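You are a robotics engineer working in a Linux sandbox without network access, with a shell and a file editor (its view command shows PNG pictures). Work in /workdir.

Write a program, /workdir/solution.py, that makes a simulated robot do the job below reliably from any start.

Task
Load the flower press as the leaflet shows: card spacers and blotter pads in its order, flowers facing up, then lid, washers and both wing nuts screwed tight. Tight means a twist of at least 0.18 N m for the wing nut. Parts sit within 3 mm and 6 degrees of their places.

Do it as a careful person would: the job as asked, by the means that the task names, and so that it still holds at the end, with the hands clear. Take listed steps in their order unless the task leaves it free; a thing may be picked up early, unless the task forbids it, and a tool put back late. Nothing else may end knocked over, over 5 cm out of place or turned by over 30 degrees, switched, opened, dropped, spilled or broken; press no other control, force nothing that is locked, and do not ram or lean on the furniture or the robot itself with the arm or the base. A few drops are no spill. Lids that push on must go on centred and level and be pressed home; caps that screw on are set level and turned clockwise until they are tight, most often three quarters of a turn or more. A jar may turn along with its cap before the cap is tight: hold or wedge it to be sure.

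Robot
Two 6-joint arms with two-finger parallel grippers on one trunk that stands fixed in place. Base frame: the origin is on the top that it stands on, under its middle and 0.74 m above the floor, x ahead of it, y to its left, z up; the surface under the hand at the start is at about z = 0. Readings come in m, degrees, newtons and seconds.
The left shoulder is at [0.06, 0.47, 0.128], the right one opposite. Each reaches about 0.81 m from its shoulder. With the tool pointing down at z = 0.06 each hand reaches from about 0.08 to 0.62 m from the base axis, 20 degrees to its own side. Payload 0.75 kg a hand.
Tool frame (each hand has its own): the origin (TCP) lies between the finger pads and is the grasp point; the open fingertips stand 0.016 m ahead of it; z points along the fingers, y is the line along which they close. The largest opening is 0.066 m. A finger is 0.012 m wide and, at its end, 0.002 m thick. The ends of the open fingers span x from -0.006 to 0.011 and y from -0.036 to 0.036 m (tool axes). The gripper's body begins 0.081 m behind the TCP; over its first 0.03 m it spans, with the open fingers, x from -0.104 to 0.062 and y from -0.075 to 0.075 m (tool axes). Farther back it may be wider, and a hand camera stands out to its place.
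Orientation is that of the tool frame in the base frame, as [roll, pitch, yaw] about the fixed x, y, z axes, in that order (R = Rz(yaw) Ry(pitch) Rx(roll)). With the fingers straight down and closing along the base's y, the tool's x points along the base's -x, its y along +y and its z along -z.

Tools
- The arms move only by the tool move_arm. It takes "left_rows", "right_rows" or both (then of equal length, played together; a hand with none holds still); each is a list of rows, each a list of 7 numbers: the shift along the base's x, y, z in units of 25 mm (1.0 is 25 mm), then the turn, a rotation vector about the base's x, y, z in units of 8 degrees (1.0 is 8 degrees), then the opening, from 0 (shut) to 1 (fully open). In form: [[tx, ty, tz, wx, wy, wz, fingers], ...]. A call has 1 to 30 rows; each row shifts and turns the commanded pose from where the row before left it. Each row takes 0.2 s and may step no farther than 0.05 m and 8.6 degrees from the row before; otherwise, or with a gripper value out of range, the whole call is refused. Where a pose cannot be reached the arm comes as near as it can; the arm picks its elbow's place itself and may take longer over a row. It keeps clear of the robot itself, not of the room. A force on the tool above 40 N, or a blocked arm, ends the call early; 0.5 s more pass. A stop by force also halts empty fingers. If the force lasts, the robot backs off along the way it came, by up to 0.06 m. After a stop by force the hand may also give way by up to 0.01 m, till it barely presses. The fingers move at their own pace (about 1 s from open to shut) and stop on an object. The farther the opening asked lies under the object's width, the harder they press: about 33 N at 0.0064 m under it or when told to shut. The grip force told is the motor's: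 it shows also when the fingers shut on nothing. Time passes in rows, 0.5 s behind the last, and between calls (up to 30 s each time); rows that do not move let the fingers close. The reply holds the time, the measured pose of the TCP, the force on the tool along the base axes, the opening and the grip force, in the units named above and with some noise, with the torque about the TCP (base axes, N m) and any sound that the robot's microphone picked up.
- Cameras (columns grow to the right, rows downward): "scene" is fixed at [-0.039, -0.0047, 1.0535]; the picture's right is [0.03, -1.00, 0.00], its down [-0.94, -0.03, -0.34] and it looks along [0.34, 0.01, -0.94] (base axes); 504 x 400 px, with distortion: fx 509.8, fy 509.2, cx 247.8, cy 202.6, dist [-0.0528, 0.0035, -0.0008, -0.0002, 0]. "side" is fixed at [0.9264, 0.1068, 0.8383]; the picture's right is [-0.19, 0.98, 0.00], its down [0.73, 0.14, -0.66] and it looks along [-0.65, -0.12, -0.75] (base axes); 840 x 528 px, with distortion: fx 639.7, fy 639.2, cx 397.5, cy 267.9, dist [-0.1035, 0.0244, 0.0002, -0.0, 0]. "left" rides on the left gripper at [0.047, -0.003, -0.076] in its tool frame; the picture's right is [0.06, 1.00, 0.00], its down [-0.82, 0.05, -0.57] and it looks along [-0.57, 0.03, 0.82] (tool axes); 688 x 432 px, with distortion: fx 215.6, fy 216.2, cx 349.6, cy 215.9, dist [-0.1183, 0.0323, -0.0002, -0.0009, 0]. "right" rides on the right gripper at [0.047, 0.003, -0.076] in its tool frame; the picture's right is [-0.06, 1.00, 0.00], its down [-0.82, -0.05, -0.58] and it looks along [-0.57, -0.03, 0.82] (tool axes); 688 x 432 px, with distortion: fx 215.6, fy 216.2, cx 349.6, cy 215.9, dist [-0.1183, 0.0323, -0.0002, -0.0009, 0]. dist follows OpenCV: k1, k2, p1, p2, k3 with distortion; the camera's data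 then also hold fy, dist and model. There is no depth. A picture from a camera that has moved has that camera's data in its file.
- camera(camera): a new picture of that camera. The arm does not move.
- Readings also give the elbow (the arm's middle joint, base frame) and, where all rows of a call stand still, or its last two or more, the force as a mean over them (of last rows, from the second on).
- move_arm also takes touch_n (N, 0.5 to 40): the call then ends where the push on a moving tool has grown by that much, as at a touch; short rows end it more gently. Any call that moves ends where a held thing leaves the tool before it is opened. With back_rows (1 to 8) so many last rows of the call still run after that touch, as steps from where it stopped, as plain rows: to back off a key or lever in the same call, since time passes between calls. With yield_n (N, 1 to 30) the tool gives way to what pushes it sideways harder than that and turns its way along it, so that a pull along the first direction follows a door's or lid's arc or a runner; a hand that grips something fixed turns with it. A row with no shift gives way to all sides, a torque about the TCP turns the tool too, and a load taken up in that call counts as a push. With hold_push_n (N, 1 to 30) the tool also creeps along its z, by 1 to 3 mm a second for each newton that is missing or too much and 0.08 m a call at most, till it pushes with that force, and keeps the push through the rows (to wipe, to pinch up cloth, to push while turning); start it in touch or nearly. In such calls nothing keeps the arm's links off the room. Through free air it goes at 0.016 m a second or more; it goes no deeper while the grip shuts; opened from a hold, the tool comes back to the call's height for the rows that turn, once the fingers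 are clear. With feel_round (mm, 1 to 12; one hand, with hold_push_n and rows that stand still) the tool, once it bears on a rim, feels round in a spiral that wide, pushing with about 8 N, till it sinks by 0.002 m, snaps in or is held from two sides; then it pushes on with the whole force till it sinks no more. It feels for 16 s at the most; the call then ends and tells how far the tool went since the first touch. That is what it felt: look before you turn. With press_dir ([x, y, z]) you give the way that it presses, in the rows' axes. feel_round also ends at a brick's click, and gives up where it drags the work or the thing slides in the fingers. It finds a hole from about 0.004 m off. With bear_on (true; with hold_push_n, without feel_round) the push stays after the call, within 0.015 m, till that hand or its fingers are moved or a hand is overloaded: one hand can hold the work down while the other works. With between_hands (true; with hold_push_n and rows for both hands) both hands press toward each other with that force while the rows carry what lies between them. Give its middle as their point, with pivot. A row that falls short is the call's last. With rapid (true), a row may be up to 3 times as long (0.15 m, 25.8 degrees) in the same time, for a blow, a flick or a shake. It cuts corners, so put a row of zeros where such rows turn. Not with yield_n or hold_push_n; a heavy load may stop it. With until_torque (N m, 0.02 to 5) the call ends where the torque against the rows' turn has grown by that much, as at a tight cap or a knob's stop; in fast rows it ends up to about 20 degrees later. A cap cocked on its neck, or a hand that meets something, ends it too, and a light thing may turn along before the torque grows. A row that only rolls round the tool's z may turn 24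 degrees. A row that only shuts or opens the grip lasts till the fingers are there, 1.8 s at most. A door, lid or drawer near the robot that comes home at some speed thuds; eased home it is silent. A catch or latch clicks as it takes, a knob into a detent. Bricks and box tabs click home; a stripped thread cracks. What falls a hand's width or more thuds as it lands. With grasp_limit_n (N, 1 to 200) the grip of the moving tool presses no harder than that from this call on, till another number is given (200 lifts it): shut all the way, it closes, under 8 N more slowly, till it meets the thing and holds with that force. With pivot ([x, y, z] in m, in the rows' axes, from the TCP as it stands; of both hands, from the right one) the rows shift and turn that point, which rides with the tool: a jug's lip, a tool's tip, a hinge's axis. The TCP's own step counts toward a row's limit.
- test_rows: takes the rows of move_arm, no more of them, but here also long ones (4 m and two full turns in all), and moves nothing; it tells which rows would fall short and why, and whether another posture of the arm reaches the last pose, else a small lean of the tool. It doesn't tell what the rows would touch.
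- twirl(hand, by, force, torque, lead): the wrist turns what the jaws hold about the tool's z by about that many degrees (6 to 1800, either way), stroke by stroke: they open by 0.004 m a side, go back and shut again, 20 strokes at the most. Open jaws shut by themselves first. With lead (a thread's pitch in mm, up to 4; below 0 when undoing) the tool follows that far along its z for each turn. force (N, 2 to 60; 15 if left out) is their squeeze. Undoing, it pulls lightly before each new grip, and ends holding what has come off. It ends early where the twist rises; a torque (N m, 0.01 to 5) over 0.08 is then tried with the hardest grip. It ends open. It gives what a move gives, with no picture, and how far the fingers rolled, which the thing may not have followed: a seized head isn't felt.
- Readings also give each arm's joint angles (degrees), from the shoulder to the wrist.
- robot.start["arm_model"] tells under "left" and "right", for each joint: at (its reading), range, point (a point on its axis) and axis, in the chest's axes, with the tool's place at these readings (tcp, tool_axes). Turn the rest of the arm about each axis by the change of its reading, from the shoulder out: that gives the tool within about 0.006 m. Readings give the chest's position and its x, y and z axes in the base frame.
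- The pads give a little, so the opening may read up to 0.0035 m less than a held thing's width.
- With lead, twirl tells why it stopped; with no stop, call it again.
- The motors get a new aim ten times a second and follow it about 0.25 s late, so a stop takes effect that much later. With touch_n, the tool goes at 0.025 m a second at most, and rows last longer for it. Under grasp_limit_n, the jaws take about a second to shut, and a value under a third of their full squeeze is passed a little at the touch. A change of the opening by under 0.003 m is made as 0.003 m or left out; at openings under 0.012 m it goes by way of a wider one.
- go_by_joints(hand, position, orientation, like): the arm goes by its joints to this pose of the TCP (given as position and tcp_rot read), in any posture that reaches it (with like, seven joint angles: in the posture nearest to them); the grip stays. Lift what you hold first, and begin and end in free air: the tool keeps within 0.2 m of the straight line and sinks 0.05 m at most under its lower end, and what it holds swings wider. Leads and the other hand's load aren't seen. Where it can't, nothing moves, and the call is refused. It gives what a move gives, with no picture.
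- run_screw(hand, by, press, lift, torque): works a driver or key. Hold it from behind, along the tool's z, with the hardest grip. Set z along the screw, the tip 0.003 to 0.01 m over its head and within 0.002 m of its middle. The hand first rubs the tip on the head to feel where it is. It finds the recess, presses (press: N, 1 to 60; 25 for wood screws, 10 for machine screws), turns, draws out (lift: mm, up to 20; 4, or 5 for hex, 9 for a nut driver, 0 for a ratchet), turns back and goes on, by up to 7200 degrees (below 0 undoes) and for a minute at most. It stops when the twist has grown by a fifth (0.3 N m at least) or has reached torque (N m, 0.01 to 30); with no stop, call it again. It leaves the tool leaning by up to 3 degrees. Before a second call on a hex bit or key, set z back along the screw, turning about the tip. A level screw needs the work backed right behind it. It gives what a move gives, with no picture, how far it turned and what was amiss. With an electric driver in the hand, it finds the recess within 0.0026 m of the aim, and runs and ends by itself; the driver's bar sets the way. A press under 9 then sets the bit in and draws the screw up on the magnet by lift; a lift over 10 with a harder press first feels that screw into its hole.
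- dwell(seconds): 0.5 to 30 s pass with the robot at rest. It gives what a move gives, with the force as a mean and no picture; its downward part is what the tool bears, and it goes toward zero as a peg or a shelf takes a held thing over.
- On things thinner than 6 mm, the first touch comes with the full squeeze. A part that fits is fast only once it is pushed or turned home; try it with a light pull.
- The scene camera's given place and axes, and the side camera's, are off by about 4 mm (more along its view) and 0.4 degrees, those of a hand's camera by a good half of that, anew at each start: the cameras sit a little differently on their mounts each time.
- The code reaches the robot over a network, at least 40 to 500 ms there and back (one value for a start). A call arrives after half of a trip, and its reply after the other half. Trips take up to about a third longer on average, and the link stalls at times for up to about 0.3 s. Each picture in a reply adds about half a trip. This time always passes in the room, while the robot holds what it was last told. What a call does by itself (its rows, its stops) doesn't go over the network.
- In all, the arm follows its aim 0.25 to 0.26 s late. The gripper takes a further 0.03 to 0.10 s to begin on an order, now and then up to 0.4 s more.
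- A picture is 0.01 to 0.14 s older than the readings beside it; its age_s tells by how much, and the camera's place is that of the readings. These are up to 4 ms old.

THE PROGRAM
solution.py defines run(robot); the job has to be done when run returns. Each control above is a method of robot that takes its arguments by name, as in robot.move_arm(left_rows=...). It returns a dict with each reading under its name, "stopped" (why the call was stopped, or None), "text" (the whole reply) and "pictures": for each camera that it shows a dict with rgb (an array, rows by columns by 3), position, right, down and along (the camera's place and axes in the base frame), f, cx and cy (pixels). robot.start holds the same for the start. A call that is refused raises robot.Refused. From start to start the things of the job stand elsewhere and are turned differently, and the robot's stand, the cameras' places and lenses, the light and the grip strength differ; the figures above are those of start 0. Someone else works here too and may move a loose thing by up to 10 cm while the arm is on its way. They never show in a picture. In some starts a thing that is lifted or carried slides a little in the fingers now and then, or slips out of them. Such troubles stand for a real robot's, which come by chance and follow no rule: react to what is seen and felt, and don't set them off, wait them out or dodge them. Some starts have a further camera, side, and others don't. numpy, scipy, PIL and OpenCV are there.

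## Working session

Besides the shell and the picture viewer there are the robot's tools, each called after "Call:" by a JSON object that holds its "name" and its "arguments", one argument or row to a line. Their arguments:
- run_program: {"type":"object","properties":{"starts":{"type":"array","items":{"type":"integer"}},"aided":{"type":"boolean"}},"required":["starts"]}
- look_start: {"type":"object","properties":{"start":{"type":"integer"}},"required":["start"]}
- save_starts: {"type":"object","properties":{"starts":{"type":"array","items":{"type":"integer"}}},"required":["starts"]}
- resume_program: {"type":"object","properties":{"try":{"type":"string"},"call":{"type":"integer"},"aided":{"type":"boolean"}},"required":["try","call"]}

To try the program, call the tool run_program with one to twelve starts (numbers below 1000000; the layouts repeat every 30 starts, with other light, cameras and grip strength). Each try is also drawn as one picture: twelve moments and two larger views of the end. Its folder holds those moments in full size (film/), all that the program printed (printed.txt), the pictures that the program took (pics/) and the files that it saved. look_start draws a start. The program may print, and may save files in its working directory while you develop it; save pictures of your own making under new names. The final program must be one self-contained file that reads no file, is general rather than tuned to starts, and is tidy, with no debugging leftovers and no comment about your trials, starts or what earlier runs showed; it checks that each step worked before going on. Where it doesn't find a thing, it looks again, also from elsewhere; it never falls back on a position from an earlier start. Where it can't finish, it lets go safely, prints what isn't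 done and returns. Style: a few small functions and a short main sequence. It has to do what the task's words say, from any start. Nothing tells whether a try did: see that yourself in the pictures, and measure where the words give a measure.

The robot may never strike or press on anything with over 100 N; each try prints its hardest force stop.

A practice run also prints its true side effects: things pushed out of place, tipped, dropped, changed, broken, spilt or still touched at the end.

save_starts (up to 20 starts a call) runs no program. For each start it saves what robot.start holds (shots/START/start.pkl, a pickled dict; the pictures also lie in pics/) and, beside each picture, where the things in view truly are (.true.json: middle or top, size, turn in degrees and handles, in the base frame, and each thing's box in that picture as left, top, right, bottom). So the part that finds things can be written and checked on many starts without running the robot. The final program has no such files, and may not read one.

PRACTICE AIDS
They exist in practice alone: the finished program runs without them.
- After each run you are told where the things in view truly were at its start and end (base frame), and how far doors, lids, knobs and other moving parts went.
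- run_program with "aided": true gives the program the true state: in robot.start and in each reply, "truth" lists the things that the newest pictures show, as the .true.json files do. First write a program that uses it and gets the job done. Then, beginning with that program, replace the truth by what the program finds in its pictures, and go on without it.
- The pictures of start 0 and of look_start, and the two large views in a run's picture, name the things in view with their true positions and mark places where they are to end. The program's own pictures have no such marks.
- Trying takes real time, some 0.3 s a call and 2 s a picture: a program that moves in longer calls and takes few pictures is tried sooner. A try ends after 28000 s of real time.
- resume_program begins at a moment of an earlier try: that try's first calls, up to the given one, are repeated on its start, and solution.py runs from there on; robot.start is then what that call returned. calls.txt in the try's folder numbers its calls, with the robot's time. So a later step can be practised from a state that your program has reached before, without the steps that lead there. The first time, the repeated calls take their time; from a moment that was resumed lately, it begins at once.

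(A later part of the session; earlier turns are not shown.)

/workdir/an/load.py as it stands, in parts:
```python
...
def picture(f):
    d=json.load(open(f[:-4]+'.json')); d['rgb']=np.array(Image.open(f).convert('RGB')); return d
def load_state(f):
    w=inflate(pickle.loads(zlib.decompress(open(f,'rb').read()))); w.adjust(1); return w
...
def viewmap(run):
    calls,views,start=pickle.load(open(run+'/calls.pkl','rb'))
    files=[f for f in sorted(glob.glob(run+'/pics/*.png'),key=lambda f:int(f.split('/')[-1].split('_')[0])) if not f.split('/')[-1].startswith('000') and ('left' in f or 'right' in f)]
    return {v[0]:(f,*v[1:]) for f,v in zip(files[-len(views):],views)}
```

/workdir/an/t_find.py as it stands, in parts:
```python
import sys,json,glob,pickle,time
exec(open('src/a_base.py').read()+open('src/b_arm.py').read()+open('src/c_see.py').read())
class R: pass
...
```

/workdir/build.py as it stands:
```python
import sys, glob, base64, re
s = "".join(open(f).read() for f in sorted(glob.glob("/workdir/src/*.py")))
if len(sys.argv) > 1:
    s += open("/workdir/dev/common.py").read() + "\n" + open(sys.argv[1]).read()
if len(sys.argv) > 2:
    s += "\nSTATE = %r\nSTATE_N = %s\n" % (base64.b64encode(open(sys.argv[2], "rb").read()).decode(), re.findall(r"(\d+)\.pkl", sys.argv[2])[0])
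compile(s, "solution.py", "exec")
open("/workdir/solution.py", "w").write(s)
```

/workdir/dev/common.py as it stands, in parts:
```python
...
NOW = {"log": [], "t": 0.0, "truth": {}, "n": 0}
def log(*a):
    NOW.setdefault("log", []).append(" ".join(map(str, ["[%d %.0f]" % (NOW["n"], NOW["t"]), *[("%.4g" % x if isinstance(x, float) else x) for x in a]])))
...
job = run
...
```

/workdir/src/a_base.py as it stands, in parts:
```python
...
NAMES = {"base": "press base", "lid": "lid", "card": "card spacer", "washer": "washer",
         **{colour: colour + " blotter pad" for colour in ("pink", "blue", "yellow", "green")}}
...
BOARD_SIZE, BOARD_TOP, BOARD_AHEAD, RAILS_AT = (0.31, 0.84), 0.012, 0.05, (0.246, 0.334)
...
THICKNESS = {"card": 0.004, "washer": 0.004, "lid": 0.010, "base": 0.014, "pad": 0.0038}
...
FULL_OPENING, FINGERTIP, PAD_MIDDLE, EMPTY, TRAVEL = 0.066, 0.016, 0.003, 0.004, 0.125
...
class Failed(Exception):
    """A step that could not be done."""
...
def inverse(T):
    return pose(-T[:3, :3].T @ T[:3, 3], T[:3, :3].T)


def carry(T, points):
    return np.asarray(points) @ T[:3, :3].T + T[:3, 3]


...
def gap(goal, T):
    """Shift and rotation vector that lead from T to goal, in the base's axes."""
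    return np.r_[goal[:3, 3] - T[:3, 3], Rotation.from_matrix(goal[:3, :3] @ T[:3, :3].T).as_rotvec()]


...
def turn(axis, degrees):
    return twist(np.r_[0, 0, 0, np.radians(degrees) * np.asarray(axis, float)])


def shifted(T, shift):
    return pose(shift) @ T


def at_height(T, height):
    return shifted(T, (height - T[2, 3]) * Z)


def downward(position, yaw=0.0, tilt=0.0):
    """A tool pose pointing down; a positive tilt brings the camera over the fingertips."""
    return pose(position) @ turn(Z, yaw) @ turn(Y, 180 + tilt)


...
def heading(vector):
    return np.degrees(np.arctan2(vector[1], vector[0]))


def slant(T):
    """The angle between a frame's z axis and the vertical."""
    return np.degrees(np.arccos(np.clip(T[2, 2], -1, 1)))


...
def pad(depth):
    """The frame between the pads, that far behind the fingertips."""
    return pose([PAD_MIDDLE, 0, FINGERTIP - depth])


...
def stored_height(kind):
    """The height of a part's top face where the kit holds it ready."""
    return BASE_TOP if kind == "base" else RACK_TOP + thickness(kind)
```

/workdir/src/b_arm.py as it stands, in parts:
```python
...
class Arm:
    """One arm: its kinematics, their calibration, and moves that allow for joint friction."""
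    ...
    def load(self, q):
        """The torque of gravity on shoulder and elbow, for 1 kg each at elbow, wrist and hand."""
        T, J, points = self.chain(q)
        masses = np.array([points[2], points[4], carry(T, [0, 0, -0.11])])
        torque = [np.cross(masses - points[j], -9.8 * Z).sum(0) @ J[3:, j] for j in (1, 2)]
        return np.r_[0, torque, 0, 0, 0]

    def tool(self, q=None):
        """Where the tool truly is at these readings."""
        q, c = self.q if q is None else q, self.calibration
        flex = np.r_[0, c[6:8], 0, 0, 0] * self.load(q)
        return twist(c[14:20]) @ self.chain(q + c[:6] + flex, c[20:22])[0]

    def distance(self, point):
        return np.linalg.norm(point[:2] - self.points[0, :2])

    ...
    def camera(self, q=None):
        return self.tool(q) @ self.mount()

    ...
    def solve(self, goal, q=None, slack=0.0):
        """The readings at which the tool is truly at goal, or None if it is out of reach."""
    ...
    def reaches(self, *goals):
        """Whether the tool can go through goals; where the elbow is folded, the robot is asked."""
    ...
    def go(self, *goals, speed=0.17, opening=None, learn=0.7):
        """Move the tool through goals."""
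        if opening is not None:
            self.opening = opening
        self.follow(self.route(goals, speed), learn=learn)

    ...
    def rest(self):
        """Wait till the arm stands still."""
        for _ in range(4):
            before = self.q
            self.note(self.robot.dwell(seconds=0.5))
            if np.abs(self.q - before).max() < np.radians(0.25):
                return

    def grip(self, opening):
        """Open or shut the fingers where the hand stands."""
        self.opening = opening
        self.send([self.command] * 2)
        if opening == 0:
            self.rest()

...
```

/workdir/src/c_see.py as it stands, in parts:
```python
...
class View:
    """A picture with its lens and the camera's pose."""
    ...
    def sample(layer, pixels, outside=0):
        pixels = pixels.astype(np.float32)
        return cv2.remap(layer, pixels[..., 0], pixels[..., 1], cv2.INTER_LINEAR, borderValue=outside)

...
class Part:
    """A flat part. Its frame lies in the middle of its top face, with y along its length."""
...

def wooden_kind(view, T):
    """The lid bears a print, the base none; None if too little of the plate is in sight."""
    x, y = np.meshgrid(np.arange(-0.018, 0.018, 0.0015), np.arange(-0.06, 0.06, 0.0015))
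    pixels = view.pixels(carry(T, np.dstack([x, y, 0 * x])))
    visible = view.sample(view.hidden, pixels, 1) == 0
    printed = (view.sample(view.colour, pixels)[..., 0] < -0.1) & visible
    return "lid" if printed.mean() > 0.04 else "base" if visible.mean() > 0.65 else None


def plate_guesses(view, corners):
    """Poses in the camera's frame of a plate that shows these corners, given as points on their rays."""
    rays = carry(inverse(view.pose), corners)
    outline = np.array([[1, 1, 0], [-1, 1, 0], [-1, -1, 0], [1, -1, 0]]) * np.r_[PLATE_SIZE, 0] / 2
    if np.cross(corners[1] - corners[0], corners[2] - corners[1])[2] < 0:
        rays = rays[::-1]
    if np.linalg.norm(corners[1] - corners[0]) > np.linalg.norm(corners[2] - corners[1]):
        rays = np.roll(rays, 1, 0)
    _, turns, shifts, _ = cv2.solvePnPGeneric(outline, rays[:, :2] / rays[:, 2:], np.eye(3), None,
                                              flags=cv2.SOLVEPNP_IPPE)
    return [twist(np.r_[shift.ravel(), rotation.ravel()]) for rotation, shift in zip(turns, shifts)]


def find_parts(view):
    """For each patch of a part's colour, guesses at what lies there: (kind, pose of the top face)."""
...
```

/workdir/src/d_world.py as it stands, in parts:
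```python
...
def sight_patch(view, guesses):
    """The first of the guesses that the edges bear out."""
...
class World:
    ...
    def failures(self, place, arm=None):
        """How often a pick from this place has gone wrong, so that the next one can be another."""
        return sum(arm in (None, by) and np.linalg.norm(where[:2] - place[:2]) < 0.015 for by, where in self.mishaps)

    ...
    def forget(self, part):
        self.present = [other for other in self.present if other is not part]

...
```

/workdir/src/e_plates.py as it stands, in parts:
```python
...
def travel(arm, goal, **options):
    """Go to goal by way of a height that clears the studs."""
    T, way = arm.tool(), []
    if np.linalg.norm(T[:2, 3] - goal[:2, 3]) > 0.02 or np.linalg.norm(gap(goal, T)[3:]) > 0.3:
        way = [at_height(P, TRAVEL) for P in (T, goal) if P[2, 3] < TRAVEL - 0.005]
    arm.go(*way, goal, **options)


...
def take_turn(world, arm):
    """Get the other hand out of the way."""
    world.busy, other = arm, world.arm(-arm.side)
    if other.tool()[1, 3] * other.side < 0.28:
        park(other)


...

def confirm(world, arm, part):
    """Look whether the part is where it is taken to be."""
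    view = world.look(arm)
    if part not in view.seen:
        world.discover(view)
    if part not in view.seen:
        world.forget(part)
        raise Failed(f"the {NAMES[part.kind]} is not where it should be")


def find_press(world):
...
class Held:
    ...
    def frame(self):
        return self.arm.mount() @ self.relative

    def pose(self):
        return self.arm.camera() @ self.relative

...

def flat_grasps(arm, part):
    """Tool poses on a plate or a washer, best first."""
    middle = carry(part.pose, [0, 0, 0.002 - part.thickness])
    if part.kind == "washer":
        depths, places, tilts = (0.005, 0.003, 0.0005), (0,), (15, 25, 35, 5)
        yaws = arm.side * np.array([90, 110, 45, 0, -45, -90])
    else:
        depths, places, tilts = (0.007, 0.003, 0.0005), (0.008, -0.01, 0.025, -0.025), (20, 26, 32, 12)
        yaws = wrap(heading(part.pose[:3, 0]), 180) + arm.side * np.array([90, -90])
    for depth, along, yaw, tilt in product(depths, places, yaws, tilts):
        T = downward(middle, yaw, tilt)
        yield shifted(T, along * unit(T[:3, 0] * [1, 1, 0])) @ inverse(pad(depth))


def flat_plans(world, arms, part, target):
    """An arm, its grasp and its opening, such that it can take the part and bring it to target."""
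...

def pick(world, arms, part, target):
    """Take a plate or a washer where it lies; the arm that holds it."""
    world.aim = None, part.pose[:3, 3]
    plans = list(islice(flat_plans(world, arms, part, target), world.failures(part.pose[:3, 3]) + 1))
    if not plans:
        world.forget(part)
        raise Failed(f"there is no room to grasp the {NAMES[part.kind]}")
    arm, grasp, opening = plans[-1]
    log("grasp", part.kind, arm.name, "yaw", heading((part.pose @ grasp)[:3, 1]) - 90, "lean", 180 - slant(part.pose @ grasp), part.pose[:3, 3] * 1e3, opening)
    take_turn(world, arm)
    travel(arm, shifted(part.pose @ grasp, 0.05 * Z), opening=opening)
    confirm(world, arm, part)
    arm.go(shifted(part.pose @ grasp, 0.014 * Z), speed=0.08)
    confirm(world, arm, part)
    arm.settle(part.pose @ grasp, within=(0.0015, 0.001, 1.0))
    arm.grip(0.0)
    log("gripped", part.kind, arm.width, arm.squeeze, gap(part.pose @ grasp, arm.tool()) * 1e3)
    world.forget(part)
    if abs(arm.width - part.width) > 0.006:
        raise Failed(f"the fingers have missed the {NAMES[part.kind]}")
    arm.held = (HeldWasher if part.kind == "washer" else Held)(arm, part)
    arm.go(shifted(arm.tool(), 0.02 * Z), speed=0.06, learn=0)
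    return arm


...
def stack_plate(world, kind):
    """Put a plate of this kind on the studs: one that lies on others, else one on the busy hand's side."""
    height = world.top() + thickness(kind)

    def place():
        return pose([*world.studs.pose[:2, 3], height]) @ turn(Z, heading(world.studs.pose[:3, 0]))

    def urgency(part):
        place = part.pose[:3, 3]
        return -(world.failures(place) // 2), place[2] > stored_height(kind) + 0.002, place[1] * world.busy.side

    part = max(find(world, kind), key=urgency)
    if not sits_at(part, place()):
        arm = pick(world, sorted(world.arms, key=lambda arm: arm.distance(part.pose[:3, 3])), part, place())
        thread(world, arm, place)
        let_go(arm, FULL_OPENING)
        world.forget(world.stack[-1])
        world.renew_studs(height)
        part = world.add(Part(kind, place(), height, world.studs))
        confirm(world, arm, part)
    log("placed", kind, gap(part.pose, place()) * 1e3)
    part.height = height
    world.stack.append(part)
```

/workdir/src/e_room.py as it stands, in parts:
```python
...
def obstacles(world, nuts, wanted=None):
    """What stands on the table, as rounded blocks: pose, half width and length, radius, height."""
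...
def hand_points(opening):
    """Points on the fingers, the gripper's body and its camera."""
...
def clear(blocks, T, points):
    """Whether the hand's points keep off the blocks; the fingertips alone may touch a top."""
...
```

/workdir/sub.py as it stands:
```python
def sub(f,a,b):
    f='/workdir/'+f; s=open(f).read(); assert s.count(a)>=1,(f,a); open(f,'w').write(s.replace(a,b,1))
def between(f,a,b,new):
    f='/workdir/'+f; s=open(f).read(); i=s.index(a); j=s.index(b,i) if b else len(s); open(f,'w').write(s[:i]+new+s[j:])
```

View /workdir/m.png

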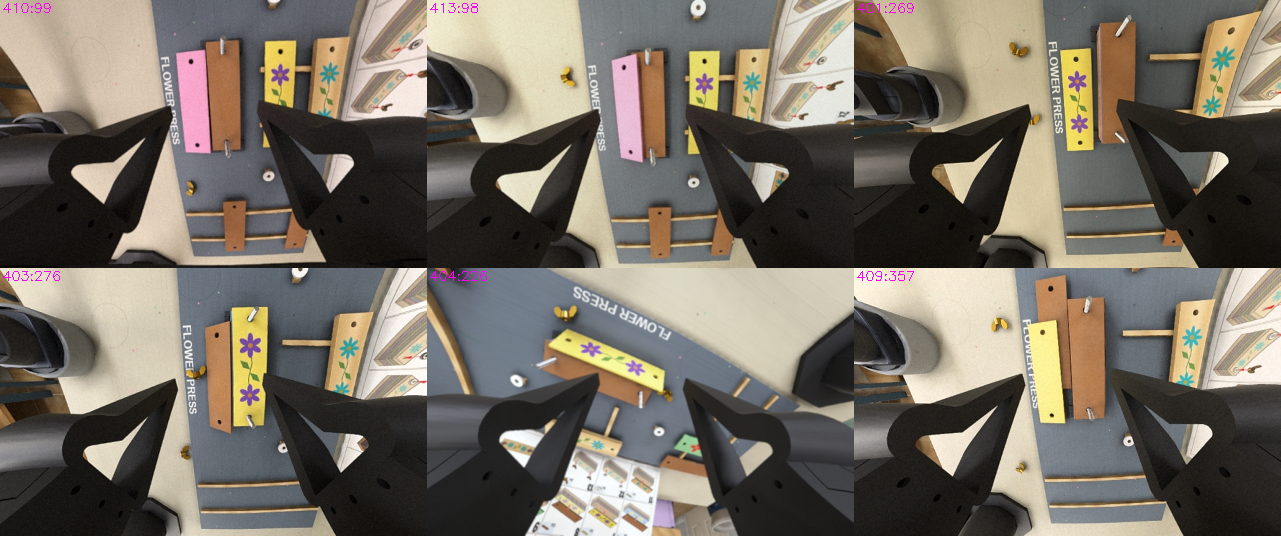

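```bash
cd /workdir && python3 - <<'E'
from sub import sub, between
sub('src/e_plates.py','''def pick(world, arms, part, target):''','''def nudges(world, arm, part):
    """Paths on which the shut fingertips press on a plate beside the stack and draw it away."""
    x, y, _ = carry(inverse(world.studs.pose), part.pose[:3, 3])
    out = np.sign(x) * world.studs.pose[:3, 0]
    if abs(x) < 0.088 and abs(y) < 0.16:
        for lean, aside, yaw in product((0, 12, 24), (0.004, 0.012), (90, 45, 135, 0)):
            tip = carry(part.pose, aside * np.sign(part.pose[:3, 0] @ out) * X)
            T = pose(tip) @ turn(np.cross(Z, out), lean) @ downward((0, 0, 0), yaw * arm.side) @ inverse(pad(0))
            end = shifted(T, (0.098 - abs(x)) * out + (BOARD_TOP + part.thickness - tip[2]) * Z)
            if clear(obstacles(world, world.nuts, part), T, hand_points(0.0)):
                if arm.reaches(at_height(T, TRAVEL), T, end, at_height(end, TRAVEL)):
                    yield T, end


def draw_clear(world, arms, part):
    """Slide a plate that has fallen next to the stack to where the fingers get round it."""
    for arm in arms:
        for start, end in nudges(world, arm, part):
            press = -(0.01 + 0.004 * min(world.failures(part.pose[:3, 3]), 3)) * Z
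            log("nudge", arm.name, start[:3, 3] * 1e3, "lean", 180 - slant(start), "yaw", heading(start[:3, 1]) - 90, "tilt", slant(part.pose), press[2])
            take_turn(world, arm)
            travel(arm, shifted(start, 0.015 * Z), opening=0.0)
            arm.go(shifted(start, press), speed=0.02, learn=0)
            log("pressed", gap(start, arm.tool())[:3] * 1e3, arm.force)
            arm.go(shifted(end, press), speed=0.02, learn=0)
            log("drawn", gap(end, arm.tool())[:3] * 1e3, arm.force)
            arm.go(shifted(arm.tool(), 0.015 * Z), speed=0.05, learn=0)
            return


def pick(world, arms, part, target):''')
sub('src/e_plates.py','''    if not plans:
        world.forget(part)
''','''    if not plans:
        world.forget(part)
        if part.kind != "washer":
            draw_clear(world, arms, part)
''')
sub('src/e_plates.py','''    confirm(world, arm, part)
    arm.go(shifted(part.pose @ grasp, 0.014 * Z), speed=0.08)''','''    if is_blank(confirm(world, arm, part), part.pose) and part.kind not in THICKNESS and has_fallen(part):
        raise Failed(f"the {NAMES[part.kind]} lies with its flowers down")
    arm.go(shifted(part.pose @ grasp, 0.014 * Z), speed=0.08)''')
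sub('src/e_plates.py','''def flat_grasps(arm, part):''','''def has_fallen(part):
    """Whether a part lies otherwise than the rack holds it."""
    return abs(part.pose[2, 3] - stored_height(part.kind)) > 0.002 or slant(part.pose) > 5


def flat_grasps(arm, part):''')
sub('src/e_plates.py','''one that lies on others, else one on the busy hand's side."""''','''one that has fallen, else one on the busy hand's side."""''')
sub('src/e_plates.py','''return -(world.failures(place) // 2), place[2] > stored_height(kind) + 0.002, place[1] * world.busy.side''','''return -(world.failures(place) // 3), has_fallen(part), place[1] * world.busy.side''')
sub('src/d_world.py','''is not where it should be")
''','''is not where it should be")
    return view
''')
between('src/c_see.py','def wooden_kind','def plate_guesses','''def face_colours(view, T):
    """The colours on a plate's face between its holes, and which of them are in sight."""
    x, y = np.meshgrid(np.arange(-0.018, 0.018, 0.0015), np.arange(-0.06, 0.06, 0.0015))
    pixels = view.pixels(carry(T, np.dstack([x, y, 0 * x])))
    return view.sample(view.colour, pixels), view.sample(view.hidden, pixels, 1) == 0


def wooden_kind(view, T):
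    """The lid bears a print, the base none; None if too little of the plate is in sight."""
    colours, visible = face_colours(view, T)
    printed = (colours[..., 0] < -0.1) & visible
    return "lid" if printed.mean() > 0.04 else "base" if visible.mean() > 0.65 else None


def is_blank(view, T):
    """Whether a plate's face is in sight and all of one colour."""
    colours, visible = face_colours(view, T)
    hues = colours[visible, :2]
    return visible.mean() > 0.5 and np.mean(np.linalg.norm(hues - np.median(hues, axis=0), axis=1) > 0.15) < 0.02


''')
E
cat > dev/drops2.py <<'E'
class Enough(Exception): pass
CAP = 600
_thread = thread
def thread(world, arm, place):
    rng, n = NOW["rng"], len(world.stack)
    if n > NOW["first"] and NOW.get("dropped") != n:
        NOW["dropped"] = n
        off = rng.uniform(-0.06, -0.052) if rng.random() < 0.6 else rng.uniform(-0.052, -0.038)
        travel(arm, shifted(at_height(place(), 0.112), [off, rng.uniform(0.0, 0.05) * arm.side, 0]) @ inverse(arm.held.frame()))
        kind = arm.held.part.kind
        arm.grip(0.058); arm.rest(); arm.grip(0.0)
        arm.robot.camera(camera="scene")
        log("DROP", kind, off, lying())
        raise Failed("forced drop")
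    return _thread(world, arm, place)
def lying():
    s = NOW["world"].studs.pose[:2, 3]
    return [(np.round((np.array(x["centre"]) - np.r_[s, 0]) * 1e3).tolist(), x["yaw"], x["tilt"]) for x in NOW["truth"] if x["name"] in ("card spacer", "blotter pad", "press lid") and -0.2 < x["centre"][0] - s[0] < -0.01 and abs(x["centre"][1] - s[1]) < 0.2]
_back_off = back_off
def back_off(world, arm):
    _back_off(world, arm)
    log("LIES", lying())
    if NOW["t"] > CAP: raise Enough()
_sp = stack_plate
def stack_plate(world, kind):
    if NOW["t"] > CAP - 40: raise Enough()
    return _sp(world, kind)
_survey = survey
def survey(*a):
    if NOW["t"] > CAP: raise Enough()
    return _survey(*a)
_print = print
def print(*a):
    if not a[0].startswith("Setback"): _print(*a)
def main(robot):
    NOW["rng"] = rng = np.random.default_rng(int(abs(sum(robot.start["left_position"]) + robot.start["right_position"][0]) * 1e5))
    NOW["first"] = int(rng.choice([3, 4, 5, 6, 7]))
    job(robot)
E
python3 build.py dev/drops2.py && cat > an/nudge.py <<'E'
exec(open('/workdir/an/load.py').read())
Arm.reaches=lambda self,*g: all(self.solve(T) is not None for T in g)
for f in ('runs/036_start401/state_stack_plateyellow_243.pkl','runs/036_start404/state_stack_plateyellow_181.pkl','runs/036_start407/state_stack_plateyellow_446.pkl'):
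    w=load_state(f)
    for top in (0.042,0.061):
        w.stack[-1].height=top
        out=[]
        for off,z,tilt in ((-.058,.016,0),(-.05,.02,8),(-.045,.03,39),(-.037,.027,29),(-.031,.036,66),(-.07,.016,0),(-.08,.016,0),(-.086,.016,0),(-.092,.016,0),(-.1,.016,0)):
            p=Part('card',at_height(w.studs.pose,z)@pose([off,.02,0])@turn(Y,-tilt))
            arms=sorted(w.arms,key=lambda a:a.distance(p.pose[:3,3]))
            g=next(flat_plans(w,arms,p,at_height(w.studs.pose,top+.004)),None)
            n=next((x for a in arms for x in nudges(w,a,p)),None)
            out.append('%d:%s%s'%(off*1e3,'G' if g else '-','N%d/%d'%(round(180-slant(n[0])),round(heading(n[0][:3,1])-90)) if n else '-'))
        print(f[5:17],top,*out)
# blank test
import re
for run,ns in (('036_start410',[99]),('036_start413',[98]),('036_start401',[269]),('036_start409',[357]),('036_start400',None),('036_start415',None)):
    w=load_state(glob.glob('runs/'+run+'/state_stack_platecard*')[0]); m=viewmap('runs/'+run)
    if ns is None:
        ns=[]
        for l in open('runs/'+run+'/log.txt'):
            x=re.match(r'\[(\d+) \d+\] grasp (pink|blue|yellow|green)',l)
            if x: ns.append(min(n for n in m if n>int(x[1])))
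    for n in ns:
        f,name,q,P,b=m[n]; a=[a for a in w.arms if a.name==name][0]; a.q=q
        v=View(picture(f),a); r=[]
        for g in find_parts(v):
            s=sight_patch(v,g)
            if s and s.part.kind not in THICKNESS:
                c,vis=face_colours(v,s.part.pose); h=c[vis,:2]
                r.append('%s vis %.2f share %.3f'%(s.part.kind,vis.mean(),np.mean(np.linalg.norm(h-np.median(h,axis=0),axis=1)>.15)))
        print(run,n,r)
E
python3 an/nudge.py
```

```text
036_start401 0.042 -58:-N0/90 -50:-N0/90 -45:-N0/90 -37:-N0/90 -31:-N12/90 -70:-N0/90 -80:GN0/90 -86:GN0/90 -92:G- -100:G-
036_start401 0.061 -58:-N0/90 -50:-N0/90 -45:-N0/90 -37:-N0/0 -31:-- -70:-N0/90 -80:-N0/90 -86:GN0/90 -92:G- -100:G-
036_start404 0.042 -58:-N0/90 -50:-N0/90 -45:-N0/90 -37:-N0/90 -31:-- -70:-N0/90 -80:GN0/90 -86:GN0/90 -92:G- -100:G-
036_start404 0.061 -58:-N0/90 -50:-N0/90 -45:-N0/90 -37:-N0/0 -31:-- -70:-N0/90 -80:-N0/90 -86:GN0/90 -92:G- -100:G-
036_start407 0.042 -58:-N0/-45 -50:-N0/-45 -45:-N0/-45 -37:-N0/0 -31:-- -70:-N0/-45 -80:-N0/-45 -86:-N0/-45 -92:-- -100:--
036_start407 0.061 -58:-N0/-45 -50:-N0/0 -45:-N0/0 -37:-- -31:-- -70:-N0/-45 -80:-N0/-45 -86:-N0/-45 -92:-- -100:--
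Traceback (most recent call last):
  File "<stdin>", line 52, in <module>
  File "/workdir/sub.py", line 2, in sub
    f='/workdir/'+f; s=open(f).read(); assert s.count(a)>=1,(f,a); open(f,'w').write(s.replace(a,b,1))
                                              ^^^^^^^^^^^^^
AssertionError: ('/workdir/src/d_world.py', 'is not where it should be")\n')
Traceback (most recent call last):
  File "/workdir/an/nudge.py", line 30, in <module>
    c,vis=face_colours(v,s.part.pose); h=c[vis,:2]
          ^^^^^^^^^^^^
NameError: name 'face_colours' is not defined
```

```bash
cd /workdir; ls; ls src; wc -l src/*.py final_v1.py; cat sub.py
```

```text
an
build.py
crop.py
dev
drops_v1.py
exp_fr.py
final.py
final_v1.py
m.png
mm.py
mont.py
pics
runs
shots
solution.py
src
src_bak_ctx4
src_bak_ctx6
src_bak_ctx7
src_bak_ctx8
src_bak_ctx9
start0
sub.py
t.py
tab.py
v
a_base.py
b_arm.py
c_see.py
d_world.py
e_plates.py
e_room.py
f_nutsee.py
g_washers.py
h_nuts.py
i_screw.py
z_main.py
   170 src/a_base.py
   240 src/b_arm.py
   326 src/c_see.py
   229 src/d_world.py
   264 src/e_plates.py
    58 src/e_room.py
   155 src/f_nutsee.py
    86 src/g_washers.py
   341 src/h_nuts.py
   123 src/i_screw.py
    74 src/z_main.py
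  2005 final_v1.py
  4071 total
def sub(f,a,b):
    f='/workdir/'+f; s=open(f).read(); assert s.count(a)>=1,(f,a); open(f,'w').write(s.replace(a,b,1))
def between(f,a,b,new):
    f='/workdir/'+f; s=open(f).read(); i=s.index(a); j=s.index(b,i) if b else len(s); open(f,'w').write(s[:i]+new+s[j:])
```

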